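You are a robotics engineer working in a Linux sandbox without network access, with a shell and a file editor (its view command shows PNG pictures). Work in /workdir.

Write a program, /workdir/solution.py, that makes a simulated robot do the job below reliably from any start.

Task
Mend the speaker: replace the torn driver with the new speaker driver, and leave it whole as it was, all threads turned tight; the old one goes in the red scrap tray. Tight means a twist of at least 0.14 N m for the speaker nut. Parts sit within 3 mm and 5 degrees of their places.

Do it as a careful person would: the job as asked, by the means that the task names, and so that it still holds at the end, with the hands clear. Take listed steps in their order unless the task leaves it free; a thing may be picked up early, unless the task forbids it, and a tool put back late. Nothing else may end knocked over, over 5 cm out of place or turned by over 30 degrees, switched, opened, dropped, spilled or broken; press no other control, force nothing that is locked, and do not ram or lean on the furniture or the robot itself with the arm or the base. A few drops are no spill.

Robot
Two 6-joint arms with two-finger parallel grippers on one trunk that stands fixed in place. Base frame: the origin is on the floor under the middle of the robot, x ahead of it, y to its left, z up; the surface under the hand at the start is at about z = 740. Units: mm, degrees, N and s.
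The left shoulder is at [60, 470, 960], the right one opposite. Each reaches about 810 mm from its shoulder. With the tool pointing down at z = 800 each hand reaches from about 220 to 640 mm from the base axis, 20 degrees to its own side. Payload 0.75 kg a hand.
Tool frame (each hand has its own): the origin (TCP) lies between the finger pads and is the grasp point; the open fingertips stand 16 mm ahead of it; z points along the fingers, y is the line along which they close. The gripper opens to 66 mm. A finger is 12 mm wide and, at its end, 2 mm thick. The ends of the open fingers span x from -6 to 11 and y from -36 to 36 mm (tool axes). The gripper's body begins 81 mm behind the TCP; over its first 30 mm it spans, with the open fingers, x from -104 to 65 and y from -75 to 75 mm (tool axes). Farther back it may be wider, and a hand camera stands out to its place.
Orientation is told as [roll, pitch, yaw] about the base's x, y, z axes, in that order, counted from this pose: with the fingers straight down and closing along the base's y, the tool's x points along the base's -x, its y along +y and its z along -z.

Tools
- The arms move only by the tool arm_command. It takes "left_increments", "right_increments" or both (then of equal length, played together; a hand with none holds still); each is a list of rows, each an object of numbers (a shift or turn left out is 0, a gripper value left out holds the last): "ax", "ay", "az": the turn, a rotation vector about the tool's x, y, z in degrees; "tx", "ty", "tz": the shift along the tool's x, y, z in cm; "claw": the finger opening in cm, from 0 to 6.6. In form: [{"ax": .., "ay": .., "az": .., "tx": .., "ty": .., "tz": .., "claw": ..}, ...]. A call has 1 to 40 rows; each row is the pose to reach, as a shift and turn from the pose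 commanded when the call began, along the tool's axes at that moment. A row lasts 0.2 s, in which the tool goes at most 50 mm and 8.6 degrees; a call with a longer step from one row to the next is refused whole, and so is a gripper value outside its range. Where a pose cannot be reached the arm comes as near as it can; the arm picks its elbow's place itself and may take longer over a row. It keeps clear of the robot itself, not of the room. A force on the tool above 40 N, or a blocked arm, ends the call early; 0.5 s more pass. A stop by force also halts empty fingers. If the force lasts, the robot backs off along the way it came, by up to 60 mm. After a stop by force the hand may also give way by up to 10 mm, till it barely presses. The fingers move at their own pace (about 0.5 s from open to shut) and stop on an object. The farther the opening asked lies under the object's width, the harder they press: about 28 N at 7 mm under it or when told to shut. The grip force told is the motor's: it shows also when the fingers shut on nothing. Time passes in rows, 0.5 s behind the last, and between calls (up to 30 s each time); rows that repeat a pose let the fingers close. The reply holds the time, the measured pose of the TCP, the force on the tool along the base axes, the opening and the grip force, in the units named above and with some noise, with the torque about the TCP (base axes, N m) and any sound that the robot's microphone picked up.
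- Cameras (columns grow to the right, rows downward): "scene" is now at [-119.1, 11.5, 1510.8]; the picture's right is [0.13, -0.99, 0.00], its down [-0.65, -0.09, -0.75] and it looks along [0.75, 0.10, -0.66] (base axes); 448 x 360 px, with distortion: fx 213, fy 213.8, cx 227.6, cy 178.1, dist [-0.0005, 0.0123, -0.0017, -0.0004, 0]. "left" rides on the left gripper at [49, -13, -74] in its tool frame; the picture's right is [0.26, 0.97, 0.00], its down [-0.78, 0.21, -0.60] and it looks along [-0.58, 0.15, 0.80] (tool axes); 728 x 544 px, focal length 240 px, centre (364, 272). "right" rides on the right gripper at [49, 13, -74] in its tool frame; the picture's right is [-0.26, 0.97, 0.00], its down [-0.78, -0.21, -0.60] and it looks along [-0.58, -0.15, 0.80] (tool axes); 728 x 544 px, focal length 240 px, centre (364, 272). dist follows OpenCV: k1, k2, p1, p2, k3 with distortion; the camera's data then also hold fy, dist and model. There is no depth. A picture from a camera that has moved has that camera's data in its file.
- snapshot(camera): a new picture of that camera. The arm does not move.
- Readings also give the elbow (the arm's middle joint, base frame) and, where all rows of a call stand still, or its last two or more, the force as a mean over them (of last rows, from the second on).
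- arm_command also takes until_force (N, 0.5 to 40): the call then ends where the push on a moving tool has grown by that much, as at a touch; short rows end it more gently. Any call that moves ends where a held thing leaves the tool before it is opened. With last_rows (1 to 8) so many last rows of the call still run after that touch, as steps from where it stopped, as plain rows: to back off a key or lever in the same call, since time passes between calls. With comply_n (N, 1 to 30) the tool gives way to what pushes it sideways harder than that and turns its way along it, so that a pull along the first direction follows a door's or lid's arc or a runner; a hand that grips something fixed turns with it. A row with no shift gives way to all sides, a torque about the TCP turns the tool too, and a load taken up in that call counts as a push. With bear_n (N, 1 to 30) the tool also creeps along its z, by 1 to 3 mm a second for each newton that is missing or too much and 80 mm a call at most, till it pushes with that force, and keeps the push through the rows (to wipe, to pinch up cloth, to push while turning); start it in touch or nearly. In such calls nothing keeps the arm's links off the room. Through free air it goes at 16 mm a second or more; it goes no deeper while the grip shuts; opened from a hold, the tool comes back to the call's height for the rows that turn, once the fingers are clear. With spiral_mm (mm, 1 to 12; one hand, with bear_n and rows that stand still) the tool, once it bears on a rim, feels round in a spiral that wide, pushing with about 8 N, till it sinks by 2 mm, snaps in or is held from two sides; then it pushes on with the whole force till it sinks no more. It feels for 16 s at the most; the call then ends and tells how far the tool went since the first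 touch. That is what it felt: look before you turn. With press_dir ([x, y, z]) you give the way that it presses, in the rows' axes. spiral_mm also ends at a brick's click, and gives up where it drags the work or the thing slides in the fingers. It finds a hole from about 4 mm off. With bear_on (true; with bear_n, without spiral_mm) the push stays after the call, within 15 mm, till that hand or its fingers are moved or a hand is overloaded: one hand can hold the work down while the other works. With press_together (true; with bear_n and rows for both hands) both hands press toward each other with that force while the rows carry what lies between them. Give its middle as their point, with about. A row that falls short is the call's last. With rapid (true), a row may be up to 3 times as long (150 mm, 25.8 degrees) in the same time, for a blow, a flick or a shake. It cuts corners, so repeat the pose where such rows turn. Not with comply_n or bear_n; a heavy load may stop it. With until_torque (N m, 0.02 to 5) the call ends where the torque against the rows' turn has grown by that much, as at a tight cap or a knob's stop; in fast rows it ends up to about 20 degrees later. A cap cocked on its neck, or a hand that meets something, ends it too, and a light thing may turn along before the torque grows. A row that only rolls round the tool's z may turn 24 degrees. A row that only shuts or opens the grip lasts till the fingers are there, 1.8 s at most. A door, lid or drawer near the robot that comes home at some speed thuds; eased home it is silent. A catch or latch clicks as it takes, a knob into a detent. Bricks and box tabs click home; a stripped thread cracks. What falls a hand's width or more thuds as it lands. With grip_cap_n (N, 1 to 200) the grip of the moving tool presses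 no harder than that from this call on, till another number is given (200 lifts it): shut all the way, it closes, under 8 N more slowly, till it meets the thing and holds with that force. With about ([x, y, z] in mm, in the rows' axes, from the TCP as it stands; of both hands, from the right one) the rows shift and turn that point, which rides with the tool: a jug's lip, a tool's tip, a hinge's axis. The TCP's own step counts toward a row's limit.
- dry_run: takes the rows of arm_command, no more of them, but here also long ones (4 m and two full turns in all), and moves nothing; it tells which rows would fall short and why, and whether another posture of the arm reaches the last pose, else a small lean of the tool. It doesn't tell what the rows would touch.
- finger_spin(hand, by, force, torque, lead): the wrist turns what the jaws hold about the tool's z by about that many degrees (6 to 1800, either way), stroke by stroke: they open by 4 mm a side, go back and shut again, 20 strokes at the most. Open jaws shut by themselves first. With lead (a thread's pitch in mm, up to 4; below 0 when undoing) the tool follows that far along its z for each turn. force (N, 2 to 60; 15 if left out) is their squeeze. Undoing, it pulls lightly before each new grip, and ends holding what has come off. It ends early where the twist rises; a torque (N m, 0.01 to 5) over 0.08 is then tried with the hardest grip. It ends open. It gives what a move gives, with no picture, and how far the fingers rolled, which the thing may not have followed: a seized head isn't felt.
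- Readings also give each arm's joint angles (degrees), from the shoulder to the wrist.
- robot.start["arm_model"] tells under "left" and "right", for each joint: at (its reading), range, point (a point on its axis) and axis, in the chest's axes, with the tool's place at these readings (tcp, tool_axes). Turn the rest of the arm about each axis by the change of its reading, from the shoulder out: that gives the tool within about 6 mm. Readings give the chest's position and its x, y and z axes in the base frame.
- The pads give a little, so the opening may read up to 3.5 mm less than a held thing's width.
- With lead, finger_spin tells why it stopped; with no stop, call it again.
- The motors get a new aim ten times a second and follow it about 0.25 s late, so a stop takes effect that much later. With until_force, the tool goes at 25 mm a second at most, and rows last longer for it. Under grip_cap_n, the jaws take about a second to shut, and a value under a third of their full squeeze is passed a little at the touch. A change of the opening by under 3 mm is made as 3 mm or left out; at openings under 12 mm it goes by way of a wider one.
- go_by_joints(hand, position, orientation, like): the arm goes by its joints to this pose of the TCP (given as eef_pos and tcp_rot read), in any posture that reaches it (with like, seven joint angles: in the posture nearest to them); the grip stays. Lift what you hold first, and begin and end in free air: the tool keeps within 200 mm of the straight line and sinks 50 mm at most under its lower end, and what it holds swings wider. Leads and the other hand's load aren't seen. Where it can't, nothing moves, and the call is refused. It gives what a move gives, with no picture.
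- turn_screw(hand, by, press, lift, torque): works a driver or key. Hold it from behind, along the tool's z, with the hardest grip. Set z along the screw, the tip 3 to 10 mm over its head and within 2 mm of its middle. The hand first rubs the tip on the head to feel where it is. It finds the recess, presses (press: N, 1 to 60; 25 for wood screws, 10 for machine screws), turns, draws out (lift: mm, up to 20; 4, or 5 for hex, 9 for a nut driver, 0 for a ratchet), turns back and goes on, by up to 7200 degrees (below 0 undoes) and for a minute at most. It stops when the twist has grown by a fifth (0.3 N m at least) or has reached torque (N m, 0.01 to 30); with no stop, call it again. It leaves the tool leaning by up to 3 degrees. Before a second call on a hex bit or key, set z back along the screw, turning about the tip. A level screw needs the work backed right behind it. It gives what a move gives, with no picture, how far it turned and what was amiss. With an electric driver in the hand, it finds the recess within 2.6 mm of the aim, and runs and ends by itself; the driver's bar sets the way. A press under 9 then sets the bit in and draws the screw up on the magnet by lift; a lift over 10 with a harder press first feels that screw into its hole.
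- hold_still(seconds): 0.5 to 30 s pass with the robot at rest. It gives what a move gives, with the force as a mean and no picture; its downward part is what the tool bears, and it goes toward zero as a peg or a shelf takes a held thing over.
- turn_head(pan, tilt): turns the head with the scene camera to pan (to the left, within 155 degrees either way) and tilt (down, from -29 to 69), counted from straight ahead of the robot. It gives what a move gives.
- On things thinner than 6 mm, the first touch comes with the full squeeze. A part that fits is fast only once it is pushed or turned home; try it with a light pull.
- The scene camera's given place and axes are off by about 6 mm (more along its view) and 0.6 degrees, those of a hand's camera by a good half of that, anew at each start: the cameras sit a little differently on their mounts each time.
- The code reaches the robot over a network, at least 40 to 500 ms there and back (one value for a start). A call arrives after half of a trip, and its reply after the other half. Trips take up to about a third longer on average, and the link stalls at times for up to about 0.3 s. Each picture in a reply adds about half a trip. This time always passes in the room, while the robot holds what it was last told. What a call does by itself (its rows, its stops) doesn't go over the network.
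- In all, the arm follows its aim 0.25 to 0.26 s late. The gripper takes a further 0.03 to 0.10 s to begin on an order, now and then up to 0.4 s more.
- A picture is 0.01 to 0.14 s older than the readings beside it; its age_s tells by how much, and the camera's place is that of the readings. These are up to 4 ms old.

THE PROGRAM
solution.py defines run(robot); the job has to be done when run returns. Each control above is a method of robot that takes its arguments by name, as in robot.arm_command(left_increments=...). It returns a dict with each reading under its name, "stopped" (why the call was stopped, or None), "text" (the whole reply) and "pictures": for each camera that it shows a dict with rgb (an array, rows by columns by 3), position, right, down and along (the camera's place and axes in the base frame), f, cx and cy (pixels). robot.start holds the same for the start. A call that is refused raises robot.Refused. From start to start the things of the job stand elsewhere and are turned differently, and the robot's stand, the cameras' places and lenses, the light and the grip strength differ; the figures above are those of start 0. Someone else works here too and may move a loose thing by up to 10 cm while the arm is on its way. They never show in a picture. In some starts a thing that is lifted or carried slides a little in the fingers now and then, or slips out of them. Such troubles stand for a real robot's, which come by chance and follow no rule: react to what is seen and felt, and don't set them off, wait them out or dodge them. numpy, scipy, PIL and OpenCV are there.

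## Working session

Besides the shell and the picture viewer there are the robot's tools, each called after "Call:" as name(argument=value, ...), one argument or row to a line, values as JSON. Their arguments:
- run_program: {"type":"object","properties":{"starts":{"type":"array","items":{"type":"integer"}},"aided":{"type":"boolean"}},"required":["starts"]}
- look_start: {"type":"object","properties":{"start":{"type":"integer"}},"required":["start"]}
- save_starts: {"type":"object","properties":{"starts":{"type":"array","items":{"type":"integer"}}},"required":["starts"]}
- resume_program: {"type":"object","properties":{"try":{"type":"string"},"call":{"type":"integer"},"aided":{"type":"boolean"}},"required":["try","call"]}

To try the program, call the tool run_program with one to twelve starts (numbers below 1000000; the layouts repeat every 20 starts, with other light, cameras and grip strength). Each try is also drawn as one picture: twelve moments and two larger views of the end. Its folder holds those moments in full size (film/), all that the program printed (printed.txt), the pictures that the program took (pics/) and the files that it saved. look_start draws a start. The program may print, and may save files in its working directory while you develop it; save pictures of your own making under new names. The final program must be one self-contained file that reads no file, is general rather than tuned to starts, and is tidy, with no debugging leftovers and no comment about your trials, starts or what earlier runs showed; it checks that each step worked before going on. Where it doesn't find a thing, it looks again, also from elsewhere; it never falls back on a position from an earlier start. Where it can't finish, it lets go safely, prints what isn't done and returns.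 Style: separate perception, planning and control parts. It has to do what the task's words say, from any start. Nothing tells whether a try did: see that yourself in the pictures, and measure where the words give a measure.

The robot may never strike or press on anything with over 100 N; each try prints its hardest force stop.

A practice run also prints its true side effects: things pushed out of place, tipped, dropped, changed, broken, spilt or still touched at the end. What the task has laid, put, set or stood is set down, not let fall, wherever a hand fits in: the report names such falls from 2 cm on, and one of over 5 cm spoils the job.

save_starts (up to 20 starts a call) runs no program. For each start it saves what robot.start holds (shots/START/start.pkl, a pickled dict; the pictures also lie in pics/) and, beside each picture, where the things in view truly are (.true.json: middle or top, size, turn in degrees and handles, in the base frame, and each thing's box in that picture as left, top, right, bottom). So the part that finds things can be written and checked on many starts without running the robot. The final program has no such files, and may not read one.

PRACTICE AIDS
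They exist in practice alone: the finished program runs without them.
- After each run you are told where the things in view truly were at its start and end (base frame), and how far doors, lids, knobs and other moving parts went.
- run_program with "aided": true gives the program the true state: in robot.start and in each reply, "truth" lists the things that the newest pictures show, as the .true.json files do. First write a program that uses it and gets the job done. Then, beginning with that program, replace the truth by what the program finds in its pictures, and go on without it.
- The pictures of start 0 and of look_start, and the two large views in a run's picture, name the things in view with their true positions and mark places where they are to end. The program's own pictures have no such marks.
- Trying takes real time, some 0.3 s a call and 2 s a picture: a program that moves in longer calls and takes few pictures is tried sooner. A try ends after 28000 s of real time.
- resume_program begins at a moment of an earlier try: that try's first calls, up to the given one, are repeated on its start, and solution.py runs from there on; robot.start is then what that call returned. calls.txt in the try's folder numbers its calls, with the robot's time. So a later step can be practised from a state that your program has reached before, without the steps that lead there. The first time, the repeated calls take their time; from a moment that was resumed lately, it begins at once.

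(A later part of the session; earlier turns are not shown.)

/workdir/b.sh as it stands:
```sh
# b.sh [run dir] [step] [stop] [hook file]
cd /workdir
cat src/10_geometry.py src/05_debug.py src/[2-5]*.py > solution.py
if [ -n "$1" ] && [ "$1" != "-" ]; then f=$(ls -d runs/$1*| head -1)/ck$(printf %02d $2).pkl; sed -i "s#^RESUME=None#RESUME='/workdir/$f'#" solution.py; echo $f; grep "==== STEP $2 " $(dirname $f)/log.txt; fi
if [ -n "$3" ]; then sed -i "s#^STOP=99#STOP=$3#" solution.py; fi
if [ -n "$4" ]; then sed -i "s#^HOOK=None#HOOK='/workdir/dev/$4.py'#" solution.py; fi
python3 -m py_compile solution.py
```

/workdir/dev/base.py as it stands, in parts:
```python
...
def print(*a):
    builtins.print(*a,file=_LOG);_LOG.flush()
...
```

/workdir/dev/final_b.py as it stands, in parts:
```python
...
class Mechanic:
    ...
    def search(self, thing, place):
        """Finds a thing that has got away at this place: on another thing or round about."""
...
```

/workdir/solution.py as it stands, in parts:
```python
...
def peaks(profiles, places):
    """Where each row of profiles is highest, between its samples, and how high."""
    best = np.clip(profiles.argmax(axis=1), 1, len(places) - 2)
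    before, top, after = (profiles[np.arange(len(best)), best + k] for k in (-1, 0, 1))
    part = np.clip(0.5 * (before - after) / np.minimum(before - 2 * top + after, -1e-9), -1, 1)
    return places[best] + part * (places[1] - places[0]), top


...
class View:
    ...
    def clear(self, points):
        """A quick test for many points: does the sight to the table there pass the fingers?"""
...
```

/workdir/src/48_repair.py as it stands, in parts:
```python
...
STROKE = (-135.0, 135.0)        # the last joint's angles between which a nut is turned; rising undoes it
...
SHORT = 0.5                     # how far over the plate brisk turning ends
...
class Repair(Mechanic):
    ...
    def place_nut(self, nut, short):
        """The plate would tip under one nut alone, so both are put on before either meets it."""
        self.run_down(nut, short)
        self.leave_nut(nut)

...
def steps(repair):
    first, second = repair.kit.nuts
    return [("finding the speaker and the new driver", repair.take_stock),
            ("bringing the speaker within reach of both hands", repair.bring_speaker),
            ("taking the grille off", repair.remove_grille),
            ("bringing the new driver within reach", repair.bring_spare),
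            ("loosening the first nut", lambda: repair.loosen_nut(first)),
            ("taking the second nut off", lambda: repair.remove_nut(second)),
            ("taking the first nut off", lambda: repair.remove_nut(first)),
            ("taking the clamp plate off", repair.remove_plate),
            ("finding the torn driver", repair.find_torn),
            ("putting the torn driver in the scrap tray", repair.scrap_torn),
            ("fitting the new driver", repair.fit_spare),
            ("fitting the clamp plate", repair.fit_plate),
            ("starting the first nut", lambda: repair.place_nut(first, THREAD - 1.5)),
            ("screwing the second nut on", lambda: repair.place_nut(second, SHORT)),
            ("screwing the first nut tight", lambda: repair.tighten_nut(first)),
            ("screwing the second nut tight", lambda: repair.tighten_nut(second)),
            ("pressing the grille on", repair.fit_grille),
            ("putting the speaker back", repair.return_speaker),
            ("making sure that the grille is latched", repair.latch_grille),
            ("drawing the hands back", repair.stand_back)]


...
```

Call:
run_program(
  starts=[212,213,215,217,214,216],
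  aided=true,
)

```text
start 212: the program ran to its end; ended at 556 s after 238 calls; force stops 0; side effects: none; picture: runs/051_start212/film.png
truly, at the start (base frame, mm): speaker body middle [326.0, 106.0, 789.0], turned -88.0 degrees; speaker driver middle [393.0, 342.0, 763.0], turned -19.0 degrees; speaker grille middle [326.0, 106.0, 817.0], turned -88.0 degrees; red scrap tray top [322.0, -188.0, 744.0], turned -74.0 degrees; work board middle [461.0, 208.0, 745.0], turned -88.0 degrees; speaker leaflet middle [635.0, 213.0, 883.0], turned -88.0 degrees; scrap tray middle [322.0, -188.0, 750.0], turned -74.0 degrees
truly, at the end (base frame, mm): speaker body middle [348.0, 85.0, 789.0], turned -96.0 degrees; speaker driver middle [351.0, 112.0, 798.0], turned -96.0 degrees; speaker driver middle [393.0, 343.0, 763.0], turned -19.0 degrees; driver clamp middle [349.0, 85.0, 815.0], turned -96.0 degrees; speaker nut middle [356.0, 155.0, 826.0], turned -101.0 degrees; speaker nut middle [341.0, 16.0, 826.0], turned -141.0 degrees; speaker grille middle [471.0, 88.0, 771.0], turned -90.0 degrees; torn driver middle [346.0, 58.0, 798.0], turned -96.0 degrees; red scrap tray top [322.0, -188.0, 744.0], turned -74.0 degrees; work board middle [461.0, 208.0, 745.0], turned -88.0 degrees; speaker leaflet middle [635.0, 213.0, 883.0], turned -88.0 degrees; scrap tray middle [322.0, -188.0, 750.0], turned -74.0 degrees
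The speaker is mended and the torn driver lies in the scrap tray.

start 213: the program ran to its end; ended at 863 s after 376 calls; force stops 0; side effects: none; picture: runs/051_start213/film.png
truly, at the start (base frame, mm): speaker body middle [448.0, 166.0, 789.0], turned -133.0 degrees; speaker driver middle [498.0, -118.0, 763.0], turned -148.0 degrees; speaker grille middle [448.0, 166.0, 817.0], turned -133.0 degrees; red scrap tray top [436.0, -394.0, 744.0], turned -122.0 degrees; work board middle [521.0, 68.0, 745.0], turned -86.0 degrees; speaker leaflet middle [695.0, 81.0, 883.0], turned -86.0 degrees
truly, at the end (base frame, mm): speaker body middle [340.0, 98.0, 789.0], turned -105.0 degrees; speaker driver middle [347.0, 124.0, 798.0], turned -105.0 degrees; speaker driver middle [498.0, -117.0, 763.0], turned -148.0 degrees; driver clamp middle [340.0, 98.0, 816.0], turned -106.0 degrees; speaker nut middle [358.0, 165.0, 826.0], turned 112.0 degrees; speaker nut middle [322.0, 30.0, 826.0], turned -9.0 degrees; speaker grille middle [469.0, 84.0, 771.0], turned -90.0 degrees; torn driver middle [333.0, 71.0, 798.0], turned -105.0 degrees; red scrap tray top [436.0, -394.0, 744.0], turned -122.0 degrees; work board middle [521.0, 69.0, 745.0], turned -86.0 degrees; scrap tray middle [436.0, -394.0, 750.0], turned -122.0 degrees; speaker leaflet middle [695.0, 81.0, 883.0], turned -86.0 degrees
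The speaker is mended and the torn driver lies in the scrap tray.

start 215: the program ran to its end; ended at 1024 s after 412 calls; force stops 0; side effects: none; picture: runs/051_start215/film.png
truly, at the start (base frame, mm): speaker body middle [412.0, 229.0, 789.0], turned -65.0 degrees; speaker driver middle [476.0, 20.0, 763.0], turned -113.0 degrees; speaker grille middle [412.0, 229.0, 817.0], turned -65.0 degrees; red scrap tray top [545.0, -238.0, 744.0], turned -90.0 degrees; scrap tray middle [545.0, -238.0, 750.0], turned -90.0 degrees; work board middle [577.0, 169.0, 745.0], turned -86.0 degrees
truly, at the end (base frame, mm): speaker body middle [359.0, 90.0, 789.0], turned -94.0 degrees; speaker driver middle [361.0, 117.0, 798.0], turned -95.0 degrees; speaker driver middle [453.0, 52.0, 763.0], turned -113.0 degrees; driver clamp middle [359.0, 90.0, 815.0], turned -95.0 degrees; speaker nut middle [364.0, 160.0, 826.0], turned -173.0 degrees; speaker nut middle [353.0, 20.0, 826.0], turned -110.0 degrees; speaker grille middle [531.0, 135.0, 771.0], turned -90.0 degrees; torn driver middle [357.0, 63.0, 798.0], turned -95.0 degrees; red scrap tray top [545.0, -238.0, 744.0], turned -90.0 degrees; work board middle [577.0, 170.0, 745.0], turned -86.0 degrees; speaker leaflet middle [750.0, 182.0, 883.0], turned -86.0 degrees; scrap tray middle [545.0, -238.0, 750.0], turned -90.0 degrees
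The speaker is mended and the torn driver lies in the scrap tray.

start 217: the program ran to its end; ended at 942 s after 411 calls; force stops 1, the hardest at 40 N; side effects: none; picture: runs/051_start217/film.png
truly, at the start (base frame, mm): speaker body middle [507.0, 184.0, 789.0], turned -58.0 degrees; speaker driver middle [583.0, 17.0, 763.0], turned -85.0 degrees; speaker grille middle [507.0, 184.0, 817.0], turned -58.0 degrees; red scrap tray top [589.0, -324.0, 744.0], turned -87.0 degrees; work board middle [547.0, 97.0, 745.0], turned -86.0 degrees; scrap tray middle [589.0, -324.0, 750.0], turned -87.0 degrees; speaker leaflet middle [720.0, 108.0, 883.0], turned -86.0 degrees
truly, at the end (base frame, mm): speaker body middle [338.0, 87.0, 789.0], turned -102.0 degrees; speaker driver middle [343.0, 113.0, 798.0], turned -103.0 degrees; speaker driver middle [583.0, 18.0, 763.0], turned -85.0 degrees; driver clamp middle [338.0, 87.0, 815.0], turned -102.0 degrees; speaker nut middle [352.0, 156.0, 826.0], turned -64.0 degrees; speaker nut middle [323.0, 19.0, 826.0], turned 140.0 degrees; speaker grille middle [484.0, 80.0, 771.0], turned -90.0 degrees; torn driver middle [332.0, 60.0, 798.0], turned -95.0 degrees; red scrap tray top [589.0, -324.0, 744.0], turned -87.0 degrees; work board middle [547.0, 98.0, 745.0], turned -86.0 degrees; speaker leaflet middle [720.0, 109.0, 883.0], turned -86.0 degrees; scrap tray middle [589.0, -324.0, 750.0], turned -87.0 degrees
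The speaker is mended and the torn driver lies in the scrap tray.

start 214: the program ran to its end; ended at 1959 s after 754 calls; force stops 0; side effects: none; picture: runs/051_start214/film.png
truly, at the start (base frame, mm): speaker body middle [399.0, 286.0, 789.0], turned -73.0 degrees; speaker driver middle [452.0, 108.0, 763.0], turned 46.0 degrees; speaker grille middle [399.0, 286.0, 817.0], turned -73.0 degrees; red scrap tray top [566.0, -235.0, 744.0], turned -117.0 degrees; work board middle [495.0, 175.0, 745.0], turned -90.0 degrees; speaker leaflet middle [669.0, 175.0, 883.0], turned -90.0 degrees
truly, at the end (base frame, mm): speaker body middle [330.0, 93.0, 789.0], turned 77.0 degrees; speaker driver middle [324.0, 67.0, 798.0], turned 75.0 degrees; speaker driver middle [336.0, 119.0, 798.0], turned 126.0 degrees; driver clamp middle [331.0, 92.0, 816.0], turned 77.0 degrees; speaker nut middle [315.0, 25.0, 826.0], turned 179.0 degrees; speaker nut middle [346.0, 161.0, 827.0], turned -17.0 degrees; speaker grille middle [470.0, 247.0, 771.0], turned -79.0 degrees; torn driver middle [570.0, -233.0, 757.0], turned -146.0 degrees; red scrap tray top [568.0, -235.0, 744.0], turned -116.0 degrees; work board middle [495.0, 175.0, 745.0], turned -90.0 degrees; speaker leaflet middle [669.0, 175.0, 883.0], turned -90.0 degrees; scrap tray middle [568.0, -235.0, 750.0], turned -116.0 degrees
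While fitting the new driver, the new driver was not where it had been.
The speaker is mended and the torn driver lies in the scrap tray.

start 216: the program ran to its end; ended at 2013 s after 726 calls; force stops 0; side effects: sk nut1 is still touched; picture: runs/051_start216/film.png
truly, at the start (base frame, mm): speaker body middle [519.0, 265.0, 789.0], turned -69.0 degrees; speaker driver middle [402.0, 249.0, 763.0], turned -121.0 degrees; speaker grille middle [519.0, 265.0, 817.0], turned -69.0 degrees; red scrap tray top [532.0, -178.0, 744.0], turned -85.0 degrees; work board middle [526.0, 268.0, 745.0], turned -89.0 degrees; speaker leaflet middle [700.0, 272.0, 883.0], turned -89.0 degrees; scrap tray middle [532.0, -178.0, 750.0], turned -85.0 degrees
truly, at the end (base frame, mm): speaker body middle [357.0, 91.0, 789.0], turned -93.0 degrees; speaker driver middle [358.0, 117.0, 798.0], turned -90.0 degrees; speaker driver middle [356.0, 63.0, 798.0], turned -6.0 degrees; driver clamp middle [358.0, 90.0, 815.0], turned -93.0 degrees; speaker nut middle [361.0, 160.0, 826.0], turned 14.0 degrees; speaker nut middle [354.0, 21.0, 826.0], turned -99.0 degrees; speaker grille middle [475.0, 94.0, 771.0], turned -89.0 degrees; torn driver middle [533.0, -177.0, 757.0], turned -110.0 degrees; red scrap tray top [532.0, -178.0, 744.0], turned -85.0 degrees; scrap tray middle [532.0, -178.0, 750.0], turned -85.0 degrees; work board middle [526.0, 269.0, 745.0], turned -89.0 degrees; speaker leaflet middle [700.0, 272.0, 883.0], turned -89.0 degrees
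While putting the torn driver in the scrap tray, the torn driver slipped out of the fingers.
While fitting the clamp plate, the clamp plate slipped out of the fingers.
The speaker is mended and the torn driver lies in the scrap tray.
```

```bash
cd /workdir; for s in 212 213 215 217 214 216; do echo "=== $s"; grep "^EXP" runs/051_start$s/log.txt | cut -c1-300; grep -A8 "^EXP Traceback" runs/051_start$s/log.txt | tail -8; done
```

```text
=== 212
EXP 1
EXP feel A A=0 B=0 | -2:-16 -5:-16 -7:-18 -10:-13 -12:-13 -14:-13 -17:-17 -19:-14 -21:-15 -24:-12 -26:-9 -29:-9
EXP go A -200 A=-159 B=0 tw -0.06
EXP go A -200 A=-200 B=0 tw -0.11
EXP go A -70 A=-72 B=0 tw 0.10
EXP feel A A=-72 B=0 | -67:8 -63:6 -58:8 -53:10 -49:12 -44:6 -39:12 -34:11 -29:7 -24:14 -19:16 -15:12 -10:15 -6:18 -1:20 3:24 7:21 11:25 15:28 19:32 22:26 26:35
EXP feel A A=27 B=0 | 27:26 29:28 33:31 36:31 40:34 43:34 44:34 44:26 44:19 44:13 44:18 44:24 44:25 44:15 44:11 44:13
EXP feel A A=44 B=0 | 44:30 44:26 44:14 44:12 44:22 44:29 44:32 44:22 45:9 45:16 44:23 45:7
EXP feel B A=45 B=0 | 0:27 0:21 -0:17 -0:5 0:20 0:36 2:41 3:36 3:28 3:30 3:15 3:10 3:22 4:28
EXP feel B A=45 B=4 | 4:32 4:24 4:22 4:19 4:17 4:27 4:35 5:34 5:35 5:26 5:24 5:9 5:23 5:28
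EXP end A=45 B=5
=== 213
EXP 2
EXP go A -720 A=-130 B=0 tw -0.11
EXP go A -720 A=-270 B=0 tw -0.09
EXP go A -720 A=-537 B=0 tw -0.02
EXP go A -720 A=-721 B=0 tw -0.08
EXP feel B A=-721 B=0 | 5:8 10:3 14:8 19:10 24:7 29:6 33:8 38:5 43:5 47:7 52:3 57:5 61:7 66:11 71:7 75:8
EXP feel B A=-721 B=75 | 79:7 84:6 88:9 93:6 99:6 103:12 108:12 111:7 115:10 119:12 122:12 125:15 127:11 129:17 130:14 131:14
EXP feel B A=-721 B=130 | 132:16 133:18 135:11 136:7 136:11 136:4 138:7 139:17 140:21 142:16 143:18 143:9 143:14 144:13 144:19 145:27
EXP go A -240 A=-532 B=144 tw 0.05
EXP go A -240 A=-292 B=144 tw 0.14
EXP go A -240 A=-264 B=143 tw 0.27
EXP go A -240 A=-244 B=143 tw 0.30
EXP feel A A=-244 B=143 | -244:12 -243:10 -243:18 -240:21 -237:18 -233:22 -229:20 -226:16 -222:17 -219:23 -218:18 -217:22 -216:18 -216:13 -215:12 -215:14 -215:19 -214:20 -212:15 -211:16 -210:17 -209:14 -209:12 -209:14 -208:17
EXP feel A A=-207 B=144 | -206:2 -206:12 -205:3 -202:13 -198:13 -193:21 -192:18 -190:10 -186:1 -181:6 -176:18 -172:13 -168:11 -164:11 -160:11 -156:10 -152:15 -148:16 -143:11 -139:16 -135:13 -131:12 -127:15 -123:14 -119:15 -115:18
EXP feel A A=-115 B=144 | -114:6 -114:2 -114:10 -113:9 -112:14 -110:10 -108:9 -107:7 -106:12 -105:2 -105:1 -105:10 -104:9 -102:13 -100:14 -99:16 -98:13 -97:26 -97:21 -98:13 -98:15 -98:24 -97:17 -97:29 -96:27 -96:18
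EXP feel A A=-97 B=144 | -97:16 -97:14 -97:30 -97:29 -96:20 -97:15 -97:10 -97:9 -97:19 -96:34 -96:27 -96:25 -97:16 -97:13 -97:18 -97:20 -96:1 -97:5
EXP end A=-96 B=143
=== 215
EXP 3
EXP go A -225 A=-80 B=0 tw -0.13
EXP go A -225 A=-224 B=0 tw -0.08
EXP go B -225 A=-224 B=-92 tw -0.08
EXP go B -225 A=-224 B=-224 tw -0.04
EXP go B -70 A=-224 B=-92 tw 0.04
EXP go B -70 A=-224 B=-70 tw 0.10
EXP feel B A=-224 B=-71 | -66:8 -62:7 -57:5 -53:9 -48:4 -45:13 -40:3 -36:8 -32:3 -28:8 -23:7 -20:6 -15:10 -11:2 -7:8 -3:10 1:4 6:10 10:5 15:10 19:7 23:8
EXP feel B A=-224 B=22 | 27:6 31:12 36:9 40:11 44:12 44:11 46:12 50:11 54:9 57:10 61:17 64:29 67:16 69:23 70:14 70:22 71:13 71:5 71:10 72:22 72:20 73:20
EXP feel B A=-224 B=73 | 74:24 74:21 75:20 75:17 75:16 75:6 76:12 76:21 76:29 77:27 77:25 78:26 78:18 78:8 78:23 78:21 79:23 79:23 79:7 79:13 79:21 80:27
EXP feel A A=-224 B=79 | -220:8 -215:11 -211:8 -206:7 -201:6 -197:10 -193:7 -189:10 -184:12 -179:10 -175:11 -172:8 -167:11 -162:9 -158:6 -153:2 -149:8 -145:6 -140:12 -136:10 -131:10 -126:5 -121:10 -117:13 -113:12 -108:12
EXP feel A A=-108 B=80 | -103:11 -99:10 -95:10 -91:13 -86:14 -82:14 -78:25 -74:21 -70:19 -66:28 -62:24 -58:24 -54:25 -50:27 -46:27 -46:20 -47:18 -46:16 -46:2 -46:15 -46:23 -43:26 -40:31 -36:26 -33:28 -29:36
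EXP feel A A=-29 B=79 | -29:14 -30:5 -30:18 -29:24 -29:26 -28:29 -28:19 -27:20 -27:18 -27:14 -28:10 -26:19 -23:23 -20:24 -16:22 -14:32 -10:21 -8:22 -4:26 0:25 2:27 5:28 9:28 9:31 9:11 10:10
EXP feel A A=10 B=79 | 10:16 10:13 9:9 9:26 10:31 10:21 10:24 10:12 9:16 10:7 10:18 11:22 12:27 15:19 15:20 16:17 16:4
EXP end A=16 B=79
=== 217
EXP 4
EXP go A -720 A=-129 B=0 tw -0.08
EXP go A -720 A=-268 B=0 tw -0.05
EXP go A -720 A=-534 B=0 tw -0.07
EXP go A -720 A=-720 B=0 tw -0.08
EXP go B -200 A=-720 B=-85 tw -0.09
EXP go B -200 A=-720 B=-198 tw -0.05
EXP go B -90 A=-720 B=-92 tw 0.11
EXP feel B A=-720 B=-92 | -87:5 -83:12 -79:7 -74:8 -69:10 -65:10 -61:7 -56:6 -52:6 -47:7 -42:6 -38:6 -33:10 -29:10 -24:5 -20:10 -15:11 -10:6 -5:9 -1:15 4:7 8:7 13:7 17:6
EXP feel B A=-721 B=17 | 22:6 27:7 31:8 36:11 41:5 45:7 50:9 54:13 59:7 63:9 68:7 72:17 77:13 82:10 87:10 91:11 96:14 98:15 102:8 107:13 111:14 113:12 117:12 122:15
EXP feel B A=-721 B=122 | 122:14 123:2 123:11 124:14 126:15 128:20 129:16 130:9 130:15 131:18 132:16 132:-6
EXP go B -60 A=-721 B=52 tw -0.09
EXP go B -60 A=-721 B=-60 tw -0.03
EXP go A -150 A=-523 B=-60 tw 0.08
EXP go A -150 A=-260 B=-60 tw 0.09
EXP go A -150 A=-154 B=-60 tw 0.17
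EXP feel A A=-154 B=-60 | -149:10 -145:9 -140:5 -136:9 -132:12 -127:6 -122:11 -118:12 -113:8 -109:10 -104:10 -100:7 -95:10 -91:10 -87:14 -82:11 -78:10 -74:11 -69:13 -65:18 -61:23 -56:14 -52:22 -49:10 -45:26 -41:27
EXP feel A A=-41 B=-61 | -36:7 -32:15 -27:10 -23:11 -18:8 -14:12 -9:8 -5:7 -1:14 4:13 8:9 12:6 17:9 21:17 25:15 29:15 33:22 37:21 41:22 45:21 49:26 51:27 51:19 52:18 52:15 52:19
EXP feel A A=52 B=-60 | 55:29 59:27 61:20 64:26 64:20 64:19 64:10 65:14 65:19 65:25 69:27 72:31 76:27 80:32 83:36 86:36 89:28 93:37 96:39 99:40 102:42 106:44 108:42 112:42 115:47 118:36
EXP feel B A=118 B=-60 | -57:17 -56:14 -56:18 -56:13 -55:13 -55:19 -52:20 -48:18 -45:28 -42:25 -41:25 -40:29 -40:18 -40:19 -41:12 -41:18 -41:21 -40:30 -40:26 -40:10
EXP feel B A=118 B=-40 | -40:8 -40:16 -39:33 -39:25 -39:26 -38:24 -38:19 -38:11 -38:20 -38:24 -38:18 -38:3
EXP end A=118 B=-38
=== 214
EXP 5
EXP set down A
EXP set down B
EXP go B -120 A=-1568 B=-121 tw 0.07
EXP feel B A=-1568 B=-121 | -117:4 -112:7 -107:4 -103:5 -98:4 -94:4 -89:9 -85:5 -80:6 -76:11 -71:2 -67:6 -62:4 -58:9 -53:5 -49:5 -44:11 -40:5 -36:12 -31:8 -27:7 -23:9 -18:2 -14:8 -9:4 -4:7
EXP feel B A=-1568 B=-5 | 0:5 5:1 9:4 13:4 18:6 23:2 27:4 32:2 37:7 41:5 46:4 50:1 55:1 59:5 64:-0 68:4 73:5 77:7 82:3 85:5 89:3 94:6 98:8 101:8 105:9 109:16
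EXP feel B A=-1568 B=108 | 111:12 115:11 119:15 122:11 126:10 129:16 133:13 136:17 139:17 141:17 142:15 143:14 144:18 145:16 146:12 146:14 147:14 147:19 150:15 151:19 153:17 155:22 156:18 157:15 157:18 158:16
EXP go B -100 A=-1568 B=152 tw -0.34
EXP go A -200 A=-1380 B=152 tw 0.07
EXP go A -200 A=-1119 B=151 tw 0.09
EXP go A -200 A=-875 B=151 tw 0.13
EXP go A -200 A=-638 B=151 tw 0.23
EXP go A -200 A=-576 B=151 tw 0.14
EXP feel A A=-576 B=151 | -575:13 -575:14 -574:12 -574:9 -573:16 -571:14 -569:15 -568:12 -566:15 -565:14 -564:13 -564:14 -563:12 -562:14 -560:22 -559:15 -557:17 -556:11 -555:16 -555:13 -554:10 -554:9 -553:14 -552:15 -550:16 -549:22
EXP feel A A=-717 B=319 | -716:25 -716:21 -717:18 -717:13 -717:7 -717:25 -717:37 -717:28 -717:23 -716:22 -716:18 -717:9 -717:17 -717:30 -717:29 -717:29 -717:25 -717:17 -717:7 -717:16 -716:21 -716:27 -716:25 -716:8 -716:11 -717:13
EXP feel B A=-717 B=319 | 321:16 322:16 324:18 325:15 325:18 326:17 326:8 327:11 329:15 330:16 332:18 333:21 335:20 336:18 337:16 337:3 337:12 338:20 340:18 340:18 342:22 343:19
EXP feel B A=-717 B=342 | 343:28 343:18 344:21 344:22 344:9 344:15 344:23 345:33 345:30 346:27 346:19 346:17 346:5 346:18 347:23 347:32 347:24 347:12 347:15
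EXP end A=-717 B=347
=== 216
EXP 6
EXP set down A
EXP set down B
EXP go A -200 A=-1370 B=-217 tw 0.07
EXP go A -200 A=-1103 B=-217 tw 0.11
EXP go A -200 A=-840 B=-218 tw 0.06
EXP go A -200 A=-581 B=-218 tw 0.08
EXP go A -200 A=-314 B=-217 tw 0.09
EXP go A -200 A=-202 B=-218 tw 0.09
EXP go B -110 A=-202 B=-111 tw 0.14
EXP feel A A=-201 B=-110 | -196:6 -191:7 -187:4 -182:5 -178:10 -173:8 -169:9 -165:12 -161:8 -156:10 -152:10 -148:10 -143:9 -139:11 -134:6 -129:10 -125:3 -120:9 -115:8 -111:5 -106:6 -101:9 -97:8 -92:5 -88:13 -83:9
EXP feel B A=-83 B=-111 | -106:9 -101:12 -97:12 -92:14 -88:14 -83:17 -79:16 -74:12 -69:19 -65:19 -60:16 -57:24 -221:11 -217:7 -212:12 -209:9 -204:3 -200:8 -195:13 -191:6
EXP feel A A=-90 B=-190 | -87:11 -82:8 -79:6 -74:6 -70:8 -66:11 -65:9 -61:9 -57:10 -54:9 -50:11 -46:12 -43:12 -40:14
EXP feel B A=-40 B=-191 | -186:6 -181:11 -177:11 -172:10 -167:12 -163:6 -158:11 -154:8 -149:10 -145:5 -140:11 -135:11 -131:12 -127:12 -123:12 -119:13 -119:11 -116:11 -112:13 -108:15
EXP feel B A=-40 B=-108 | -105:15 -101:16 -97:23 -93:19 -89:23 -86:24 -82:28 -78:28 -74:27 -71:32 -67:32 -65:35 -65:30 -64:24 -64:22 -65:11 -65:13 -65:25 -65:35 -64:28
EXP feel A A=-41 B=-64 | -40:10 -40:19 -40:30 -40:33 -40:32 -40:17 -40:12 -40:9 -40:5 -40:26 -40:34 -40:30 -40:25 -40:21 -40:11 -40:19 -40:13 -40:33 -40:35 -40:27
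EXP feel A A=-40 B=-64 | -40:14 -40:15 -40:27 -40:32 -40:29 -40:23 -40:24 -39:18 -39:12 -39:26 -40:31 -40:32 -40:26 -40:23 -40:7 -39:19 -39:18 -39:28 -40:32 -40:33
EXP end A=-40 B=-64
```

```bash
cd /workdir; f=runs/051_start216/log.txt; n=$(grep -n "^EXP feel B A=-83" $f | cut -d: -f1); sed -n "$((n-30)),$((n-8))p" $f | grep -v proud | sed -E 's/lag=\[[^]]*\] //' | cut -c1-330; echo; f=runs/051_start214/log.txt; n=$(grep -n "^EXP feel A A=-576" $f | cut -d: -f1); sed -n "$((n-4)),$((n+34))p" $f | grep -v proud | sed -E 's/lag=\[[^]]*\] //' | cut -c1-330
```

```text
  l #537 t=1586.7 n=6 p=[311.4 160.4 840.3] q6=108 F=[-1.   0.5  2.5] T=[-0.02 -0.02  0.17] w=20.5 g=33.4   <body 329.0 91.0 789.0 y-78.0 t0> <clamp 329.0 91.0 815.0 y-78.0 t0> <nut 314.0 160.0 826.0 y48.0 t0>
  l #538 t=1588.7 n=6 p=[311.6 160.5 840.3] q6=104 F=[-0.5  1.2  5.4] T=[-0.16 -0.1   0.16] w=20.5 g=33.1   <body 329.0 92.0 789.0 y-78.0 t0> <clamp 329.0 92.0 815.0 y-78.0 t0> <nut 314.0 160.0 826.0 y44.0 t0>
  l #539 t=1590.7 n=6 p=[312.  161.  840.4] q6=99 F=[-1.6  0.8 -0.9] T=[-0.18 -0.07  0.12] w=20.5 g=33.0   <body 329.0 92.0 789.0 y-78.0 t0> <clamp 329.0 92.0 815.0 y-78.0 t0> <nut 314.0 160.0 826.0 y39.0 t0>
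  l #540 t=1592.7 n=6 p=[312.2 161.1 840.4] q6=94 F=[-0.4 -0.3  1. ] T=[-0.04 -0.08  0.19] w=20.5 g=32.9   <body 329.0 92.0 789.0 y-78.0 t0> <clamp 329.0 92.0 815.0 y-78.0 t0> <nut 315.0 161.0 826.0 y34.0 t0>
  l #541 t=1594.6 n=6 p=[312.4 161.1 840.3] q6=90 F=[-0.3  0.7  5.1] T=[-0.18 -0.04  0.19] w=20.5 g=32.8   <body 329.0 92.0 789.0 y-78.0 t0> <clamp 329.0 93.0 815.0 y-78.0 t0> <nut 315.0 161.0 826.0 y30.0 t0>
  l #542 t=1596.6 n=6 p=[312.6 161.2 840.3] q6=85 F=[0.2 1.4 6.8] T=[-0.18 -0.02  0.16] w=20.5 g=33.0   <body 329.0 93.0 789.0 y-78.0 t0> <clamp 329.0 93.0 815.0 y-78.0 t0> <nut 315.0 161.0 826.0 y25.0 t0>
  l #543 t=1598.6 n=6 p=[313.2 161.6 840.2] q6=81 F=[-1.5  1.4 -0.4] T=[-0.23 -0.07  0.24] w=20.5 g=33.2   <body 329.0 93.0 789.0 y-79.0 t0> <clamp 329.0 93.0 815.0 y-79.0 t0> <nut 315.0 162.0 826.0 y21.0 t0>
  l #544 t=1600.6 n=6 p=[313.3 161.8 840.2] q6=76 F=[-0.1  0.6  0.6] T=[-0.18 -0.03  0.11] w=20.7 g=33.3   <body 329.0 93.0 789.0 y-79.0 t0> <clamp 329.0 93.0 816.0 y-79.0 t0> <nut 315.0 162.0 826.0 y-175.0 t0>
  l #545 t=1602.6 n=6 p=[313.4 161.9 840.2] q6=72 F=[-1.4  1.1  1.1] T=[-0.16 -0.09  0.07] w=20.7 g=33.2   <body 329.0 94.0 789.0 y-79.0 t0> <clamp 329.0 93.0 816.0 y-79.0 t0> <nut 315.0 162.0 826.0 y-179.0 t0>
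  l #546 t=1604.5 n=6 p=[313.4 161.8 840.2] q6=67 F=[-1.7  2.1  4.1] T=[-0.09 -0.01  0.12] w=20.7 g=33.4   <body 329.0 94.0 789.0 y-79.0 t0> <clamp 329.0 94.0 816.0 y-79.0 t0> <nut 315.0 162.0 826.0 y176.0 t0>
  l #547 t=1606.5 n=6 p=[313.5 162.  840.2] q6=63 F=[0.3 0.3 3.3] T=[-0.02  0.08  0.09] w=20.7 g=33.3   <body 329.0 94.0 789.0 y-79.0 t0> <clamp 329.0 94.0 816.0 y-79.0 t0> <nut 315.0 163.0 826.0 y173.0 t0>
  l #548 t=1608.5 n=6 p=[313.5 161.9 840.2] q6=58 F=[-0.4 -0.4  0.8] T=[ 0.06 -0.03  0.03] w=20.5 g=33.0   <body 329.0 94.0 789.0 y-79.0 t0> <clamp 329.0 94.0 816.0 y-79.0 t0> <nut 315.0 163.0 826.0 y168.0 t0>

  l #617 t=1655.9 n=6 p=[379.5  28.4 839.5] q6=21 F=[ 0.7 -1.8  5.5] T=[0.18 0.02 0.16] w=20.6 g=30.1   <body 402.0 -35.0 789.0 y116.0 t0> <clamp 403.0 -35.0 816.0 y116.0 t1> <nut 433.0 -98.0 826.0 y-142.0 t1> <nut 371.0 28.0 827.0 y51.0 t0>
  l #618 t=1657.8 n=6 p=[379.3  28.  839.6] q6=16 F=[-4.2  3.1  1.6] T=[-0.15 -0.04  0.22] w=20.6 g=30.1   <body 401.0 -35.0 789.0 y115.0 t0> <clamp 402.0 -35.0 816.0 y116.0 t1> <nut 431.0 -99.0 826.0 y-143.0 t1> <nut 371.0 28.0 827.0 y49.0 t0>
EXP feel A A=-576 B=151 | -575:13 -575:14 -574:12 -574:9 -573:16 -571:14 -569:15 -568:12 -566:15 -565:14 -564:13 -564:14 -563:12 -562:14 -560:22 -559:15 -557:17 -556:11 -555:16 -555:13 -554:10 -554:9 -553:14 -552:15 -550:16 -549:22
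  l #619 t=1658.8 n=2 p=[379.2  28.9 838.9] q6=16 F=[-0.8  2.2 -0.4] T=[-0.03 -0.02  0.  ] w=37.6 g=0.1   <body 401.0 -35.0 789.0 y115.0 t0> <clamp 402.0 -35.0 816.0 y116.0 t1> <nut 431.0 -99.0 826.0 y-143.0 t1> <nut 371.0 28.0 827.0 y49.0 t0>
  l #620 t=1660.2 n=4 p=[377.7  30.8 859.3] q6=16 F=[ 0.  -0.7 -3.4] T=[-0.06  0.    0.04] w=37.6 g=0.1   <body 401.0 -35.0 789.0 y115.0 t0> <clamp 402.0 -35.0 816.0 y116.0 t1> <nut 431.0 -99.0 826.0 y-143.0 t1> <nut 371.0 28.0 827.0 y49.0 t0>
  l #621 t=1661.9 n=5 p=[378.3  99.5 904. ] q6=-3 F=[ 4.4 -6.2 -1.1] T=[0.03 0.03 0.04] w=65.5 g=0.1   <body 401.0 -35.0 789.0 y115.0 t0> <clamp 402.0 -35.0 816.0 y116.0 t1> <nut 431.0 -99.0 826.0 y-143.0 t1> <nut 371.0 28.0 827.0 y49.0 t0>
    SCAN [(0, [402.0, -29.0, 745.0], 116, 0.87)]
SEE 95 l speaker n=115 share=0.91 shape 0 step [  25.1 -129.    -4.8    0.6    0.7   25.4] surprise 127
    at [404.5 -30.5 750. ] 115.5 off [ 0.1 -0.  -0.1 -1.  -0.2  2.7] err [3.5 4.5] 0.5
  l #623 t=1667.6 n=5 p=[390.8  -2.3 906.5] q6=-13 F=[-4.7  8.8 -1.4] T=[-0.04 -0.05  0.05] w=65.5 g=0.1   <body 401.0 -35.0 789.0 y115.0 t0> <clamp 402.0 -35.0 816.0 y116.0 t1> <nut 431.0 -99.0 826.0 y-143.0 t1> <nut 371.0 28.0 827.0 y49.0 t0>
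SEE 96 l speaker n=138 share=0.85 shape 0 step [-0.   0.7  0.2  0.9  0.4  0.1] surprise 5
    at [405.8 -32.5 750. ] 115.6 off [ 0.1  0.1 -0.2 -1.  -0.4  2.7] err [4.8 2.5] 0.6
  l #625 t=1669.5 n=3 p=[408.9 -35.9 863.1] q6=-12 F=[-5.   7.4  0.8] T=[ 0.07 -0.01 -0.03] w=65.5 g=0.1   <body 401.0 -35.0 789.0 y115.0 t0> <clamp 402.0 -35.0 816.0 y116.0 t1> <nut 431.0 -99.0 826.0 y-143.0 t1> <nut 371.0 28.0 827.0 y49.0 t0>
SEE 97 l speaker n=130 share=0.78 shape 0 step [-0.3  0.3  0.6  0.5  0.   0. ] surprise 2
    at [405.8 -33.5 750. ] 115.5 off [ 0.1  0.1 -0.3 -0.9 -0.5  2.6] err [4.8 1.5] 0.5
  l #627 t=1674.5 n=19 p=[406.8 -33.8 851.3] q6=-13 F=[-1.1  2.3 -1.4] T=[-0.03 -0.07  0.04] w=65.5 g=0.0   <body 401.0 -35.0 789.0 y115.0 t0> <clamp 402.0 -35.0 816.0 y116.0 t1> <nut 431.0 -99.0 826.0 y-143.0 t1> <nut 371.0 28.0 827.0 y49.0 t0>
    settle [-0.2 -1.3 11.7 -0.8 -0.5  0.2]
  l #628 t=1679.2 n=20 p=[405.5 -33.8 862.6] q6=-12 F=[-4.3  7.4 -1.1] T=[-0.04  0.   -0.02] w=65.5 g=0.0   <body 401.0 -35.0 789.0 y115.0 t0> <clamp 402.0 -35.0 816.0 y116.0 t1> <nut 431.0 -99.0 826.0 y-143.0 t1> <nut 371.0 28.0 827.0 y49.0 t0>
    settle [ 1.1 -1.3  0.4 -0.4 -0.1 -0.1]
  l #629 t=1683.6 n=19 p=[407.7 -34.5 857.7] q6=-12 F=[ 7.4 -9.7 -0.7] T=[ 0.05  0.07 -0.07] w=65.5 g=0.1   <body 401.0 -35.0 789.0 y115.0 t0> <clamp 402.0 -35.0 816.0 y116.0 t1> <nut 431.0 -99.0 826.0 y-143.0 t1> <nut 371.0 28.0 827.0 y49.0 t0>
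    settle [-1.1 -0.6  5.3  0.   0.2  0. ]
  l #630 t=1688.1 n=19 p=[406.6 -34.9 866.2] q6=-12 F=[-5.1  7.1 -2.4] T=[-0.03 -0.03  0.02] w=65.5 g=0.0   <body 401.0 -35.0 789.0 y115.0 t0> <clamp 402.0 -35.0 816.0 y116.0 t1> <nut 431.0 -99.0 826.0 y-143.0 t1> <nut 371.0 28.0 827.0 y49.0 t0>
    settle [ 0.  -0.2 -3.2  0.1 -0.1 -0. ]
  l #631 t=1693.9 n=26 p=[407.6 -35.2 821.2] q6=-13 F=[ 3.9 -6.2 -0.7] T=[ 0.03  0.   -0.04] w=65.5 g=0.1   <body 401.0 -35.0 789.0 y115.0 t0> <clamp 402.0 -35.0 816.0 y116.0 t1> <nut 431.0 -99.0 826.0 y-143.0 t1> <nut 371.0 28.0 827.0 y49.0 t0>
    settle [-1.   0.1 -0.6  0.2  0.  -0.1]
  l #632 t=1698.4 n=19 p=[404.9 -36.1 817.7] q6=-13 F=[ 2.3 -4.2 -1.5] T=[-0.06 -0.06  0.02] w=65.5 g=0.0   <body 401.0 -35.0 789.0 y115.0 t0> <clamp 402.0 -35.0 816.0 y116.0 t1> <nut 431.0 -99.0 826.0 y-143.0 t1> <nut 371.0 28.0 827.0 y49.0 t0>
    settle [ 1.7  1.   2.9 -0.1 -0.1  0.1]
  l #633 t=1702.8 n=19 p=[406.4 -36.2 821.1] q6=-13 F=[ 5.7 -7.8 -1. ] T=[ 0.12  0.02 -0.03] w=65.5 g=0.1   <body 401.0 -35.0 789.0 y115.0 t0> <clamp 402.0 -35.0 816.0 y116.0 t1> <nut 431.0 -99.0 826.0 y-143.0 t1> <nut 371.0 28.0 827.0 y49.0 t0>
    settle [ 0.2  1.1 -0.6  0.3  0.1  0. ]
  l #634 t=1704.5 n=5 p=[407.4 -35.4 803.7] q6=-13 F=[-0.1 -2.9  2. ] T=[0.02 0.07 0.1 ] w=65.5 g=0.0   <body 401.0 -35.0 789.0 y115.0 t0> <clamp 402.0 -35.0 816.0 y116.0 t1> <nut 431.0 -99.0 826.0 y-143.0 t1> <nut 371.0 28.0 827.0 y49.0 t0>
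    ASTRIDE [ 0.8 -0.3  4.2 -0.1 -0.3 -0.1] [ 1.3 -0.6  4. ]
  l #635 t=1709.1 n=20 p=[407.9 -36.2 804.3] q6=-13 F=[ 1.8 -1.6 -0.1] T=[-0.04 -0.05 -0.01] w=65.5 g=0.1   <body 401.0 -35.0 789.0 y115.0 t0> <clamp 402.0 -35.0 816.0 y116.0 t1> <nut 431.0 -99.0 826.0 y-143.0 t1> <nut 371.0 28.0 827.0 y49.0 t0>
    settle [-1.3  1.  -4.7  0.1  0.2 -0.1]
  l #636 t=1713.8 n=20 p=[405.4 -32.  796.4] q6=-13 F=[-4.4  5.6  0.1] T=[-0.06 -0.04  0.  ] w=65.5 g=0.0   <body 401.0 -35.0 789.0 y115.0 t0> <clamp 402.0 -35.0 816.0 y116.0 t1> <nut 431.0 -99.0 826.0 y-143.0 t1> <nut 371.0 28.0 827.0 y49.0 t0>
    settle [ 1.2 -3.1  3.2 -0.7 -0.4  0.1]
  l #637 t=1718.4 n=20 p=[407.3 -35.6 799.5] q6=-13 F=[-2.1  2.9 -0.1] T=[-0.01  0.01 -0.04] w=65.5 g=0.1   <body 401.0 -35.0 789.0 y115.0 t0> <clamp 402.0 -35.0 816.0 y116.0 t1> <nut 431.0 -99.0 826.0 y-143.0 t1> <nut 371.0 28.0 827.0 y49.0 t0>
    settle [-0.7  0.5  0.1  0.2  0.1 -0. ]
```

```bash
cd /workdir; cat > dev/jumps.py <<'E'
import re,glob,sys,numpy as np
w=lambda a:(a+180)%360-180
tot=0
for d in sorted(glob.glob('/workdir/runs/0[3-5]*')):
    try: L=open(d+'/log.txt').readlines()
    except: continue
    last=None;step=''
    for l in L:
        m=re.match(r'==== STEP (\d+) (.*) call',l)
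        if m: step=m.group(2)
        if not l.startswith('  l #'): continue
        b=re.search(r'<body (\S+) (\S+) \S+ y([-\d.]+)',l)
        if not b: last=None;continue
        bx,by,byaw=map(float,b.groups());p=np.array(re.search(r'p=\[([^\]]*)\]',l).group(1).split(),float)
        q=float(re.search(r'q6=([-\d]+)',l).group(1));wd=float(re.search(r' w=([\d.]+)',l).group(1))
        N=[tuple(map(float,x)) for x in re.findall(r'<nut ([-\d.]+) ([-\d.]+) ([-\d.]+) y([-\d.]+)',l)]
        N=[n for n in N if 824<n[2]<830 and 60<np.hypot(n[0]-bx,n[1]-by)<80 and np.hypot(n[0]-p[0],n[1]-p[1])<20]
        if not N: last=None;continue
        cur=(N[0][3]-byaw,q,wd,l)
        if last and abs(q-last[1])<12 and wd<25:
            tot+=1
            if abs(w(cur[0]-last[0]))>25: print(d[-12:],step,round(w(cur[0]-last[0])),re.sub(r'lag=\[[^]]*\] ','',l)[:260].strip())
        last=cur
print(tot)
E
python3 dev/jumps.py; f=runs/051_start216/log.txt; grep -n "#544 " $f | cut -c1-600; sed -n 540,546p runs/051_start216/calls.txt
```

```text
/034_start85 taking the first nut off -43 l #219 t=606.6 n=2 p=[319.6 182.7 848. ] q6=-3 F=[ 2.3 -2.   0.3] T=[-0.03 -0.03 -0.01] w=0.0 g=25.7   <body 328.0 132.0 789.0 y-77.0 t0> <nut 312.0 200.0 826.0 y-166.0 t0>
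051_start216 screwing the second nut on 164 l #544 t=1600.6 n=6 p=[313.3 161.8 840.2] q6=76 F=[-0.1  0.6  0.6] T=[-0.18 -0.03  0.11] w=20.7 g=33.3   <body 329.0 93.0 789.0 y-79.0 t0> <clamp 329.0 93.0 816.0 y-79.0 t0> <nut 315.0 162.0 826.0 y-175.0 t0>
7001
846:  l #544 t=1600.6 n=6 p=[313.3 161.8 840.2] q6=76 lag=[ 0.2  0.5  0.1 -0.4  0.1  0.3] F=[-0.1  0.6  0.6] T=[-0.18 -0.03  0.11] w=20.7 g=33.3   <body 329.0 93.0 789.0 y-79.0 t0> <clamp 329.0 93.0 816.0 y-79.0 t0> <nut 315.0 162.0 826.0 y-175.0 t0>
540 1592.7 s arm_command
541 1594.6 s arm_command
542 1596.6 s arm_command
543 1598.6 s arm_command
544 1600.6 s arm_command
545 1602.6 s arm_command
546 1604.5 s arm_command
```

```bash
cd /workdir; sed -e 's/if last and abs(q-last\[1\])<12 and wd<25:/if last and abs(q-last[1])>=12:/' -e 's/if abs(w(cur\[0\]-last\[0\]))>25: print(d\[-12:\],step,round(w(cur\[0\]-last\[0\]))/e=w(cur[0]-last[0]-(q-last[1])*(wd<25))\n            if abs(e)>45: print(d[-12:],step,round(e),round(q-last[1])/' dev/jumps.py > dev/jumps2.py; python3 dev/jumps2.py | cut -c1-300 | tail -40; grep -n "LEVEL" src/*.py | head; grep -n "^SHORT" -A6 src/48_repair.py; grep -n "def tighten_nut" -A24 src/48_repair.py
```

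```text
/034_start92 screwing the first nut tight -96 218 l #437 t=1386.6 n=40 p=[324.5   8.  896.3] q6=123 F=[-3.6  7.5  0.1] T=[-0.05 -0.07 -0.06] w=65.6 g=0.2   <body 329.0 82.0 789.0 y-91.0 t0> <clamp 329.0 82.0 816.0 y-91.0 t0> <nut 330.0 152.0 826.0 y-63.0 t0> <nut 327.0 12.0 826.0 y-159.0 t0>
051_start214 screwing the second nut on -99 105 l #535 t=1452.2 n=18 p=[299.6 185.1 838.6] q6=134 F=[-5.6 13.2 13.6] T=[-0.15 -0.02 -0.34] w=17.6 g=30.3   <body 314.0 100.0 789.0 y-76.0 t0> <clamp 313.0 101.0 817.0 y-76.0 t2> <nut 297.0 168.0 825.0 y25.0 t0>
051_start214 screwing the second nut on -158 -264 l #589 t=1601.0 n=16 p=[365.4  31.6 837. ] q6=-130 F=[ 7.3 -6.5  0. ] T=[ 0.01 -0.09  0.14] w=20.6 g=29.4 {'rapid': True}  <body 404.0 -36.0 789.0 y117.0 t0> <clamp 405.0 -36.0 816.0 y117.0 t1> <nut 436.0 -98.0 826.0 y-141.0 t1> <nut 371.0 26.0 827.0
3798
src/26_survey.py:9:LEVEL = [0, 1, 5]                                        # the steps open to a thing that stands
src/26_survey.py:51:        slopes[LEVEL, self.slots[thing]] = 1.0
src/26_survey.py:66:        change[self.slots[thing]] = self.carried(hand, pose.p)[LEVEL] if hand else 0.0
9:SHORT = 0.5                     # how far over the plate brisk turning ends
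10-HOP = 8.0                       # how far the open fingers rise off the plate before they turn back
11-FEELING = 5.0                   # the push with which a part feels for its seat
12-STRAY = [40, 55, 9, 9, 9, 18]   # how far the speaker may shift and turn from the work place
13-NUDGES = np.array([(0, 0), (1, 0), (-1, 0), (0, 1), (0, -1)])
14-
15-
493:    def tighten_nut(self, nut):
494-        if not self.is_tight(nut):
495-            self.run_down(nut)
496-            for _ in range(10):
497-                self.regrip(nut, STROKE[1])
498-                stiff = not self.screw(nut, -190, 6.0, until_torque=SNUG)
499-                centre = self.left.pads
500-                if stiff:
501-                    self.peaks[nut].append(self.wring(nut))
502-                self.follow_nut(nut)
503-                if self.is_tight(nut) or self.speaker_astray():
504-                    break
505-                if np.linalg.norm((self.left.pads - centre)[:2]) > 4:
506-                    self.leave_nut(nut)
507-                    self.pinch_nut(nut)
508-            if max(self.peaks[nut] + [0.0]) < SNUG and self.comes_up():
509-                self.take_nut(nut)
510-            else:
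511-                self.leave_nut(nut)
512-        if not self.is_tight(nut):
513-            raise Trouble("a nut did not grow tight")
514-        print(f"A nut is turned tight with {max(self.peaks[nut]):.2f} N m.")
515-
516-    def press_home(self, hand):
517-        """Pushes harder and harder; tells whether the grille has snapped in."""
```

```bash
cd /workdir; python3 - <<'E'
p='src/48_repair.py';s=open(p).read()
s=s.replace("""SHORT = 0.5                     # how far over the plate brisk turning ends
""","""SHORT = 0.5                     # how far over the plate brisk turning ends
BALANCE = 0.18                  # where one nut stands for the plate to lie level when the other is tightened
""")
s=s.replace("repair.place_nut(second, SHORT)","repair.place_nut(second, BALANCE)")
s=s.replace('''"""The plate would tip under one nut alone, so both are put on before either meets it."""''','''"""The plate would tip under one nut alone, so both are put on before either is tightened."""''')
s=s.replace("""                centre = self.left.pads
                if stiff:
""","""                centre = self.left.pads
                if self.left.q[5] < STROKE[1] - 100:        # a nut that turns this far was not tight
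                    self.peaks[nut].clear()
                if stiff:
""")
open(p,'w').write(s)
E
diff src_bak14/48_repair.py src/48_repair.py; sh b.sh; grep -n "^STOP\|^HOOK\|^RESUME" solution.py
```

```text
9a10
> BALANCE = 0.18                  # where one nut stands for the plate to lie level when the other is tightened
467c468
<         """The plate would tip under one nut alone, so both are put on before either meets it."""
---
>         """The plate would tip under one nut alone, so both are put on before either is tightened."""
499a501,502
>                 if self.left.q[5] < STROKE[1] - 100:        # a nut that turns this far was not tight
>                     self.peaks[nut].clear()
591c594
<             ("screwing the second nut on", lambda: repair.place_nut(second, SHORT)),
---
>             ("screwing the second nut on", lambda: repair.place_nut(second, BALANCE)),
252:RESUME=None
253:STOP=99
254:HOOK=None
```

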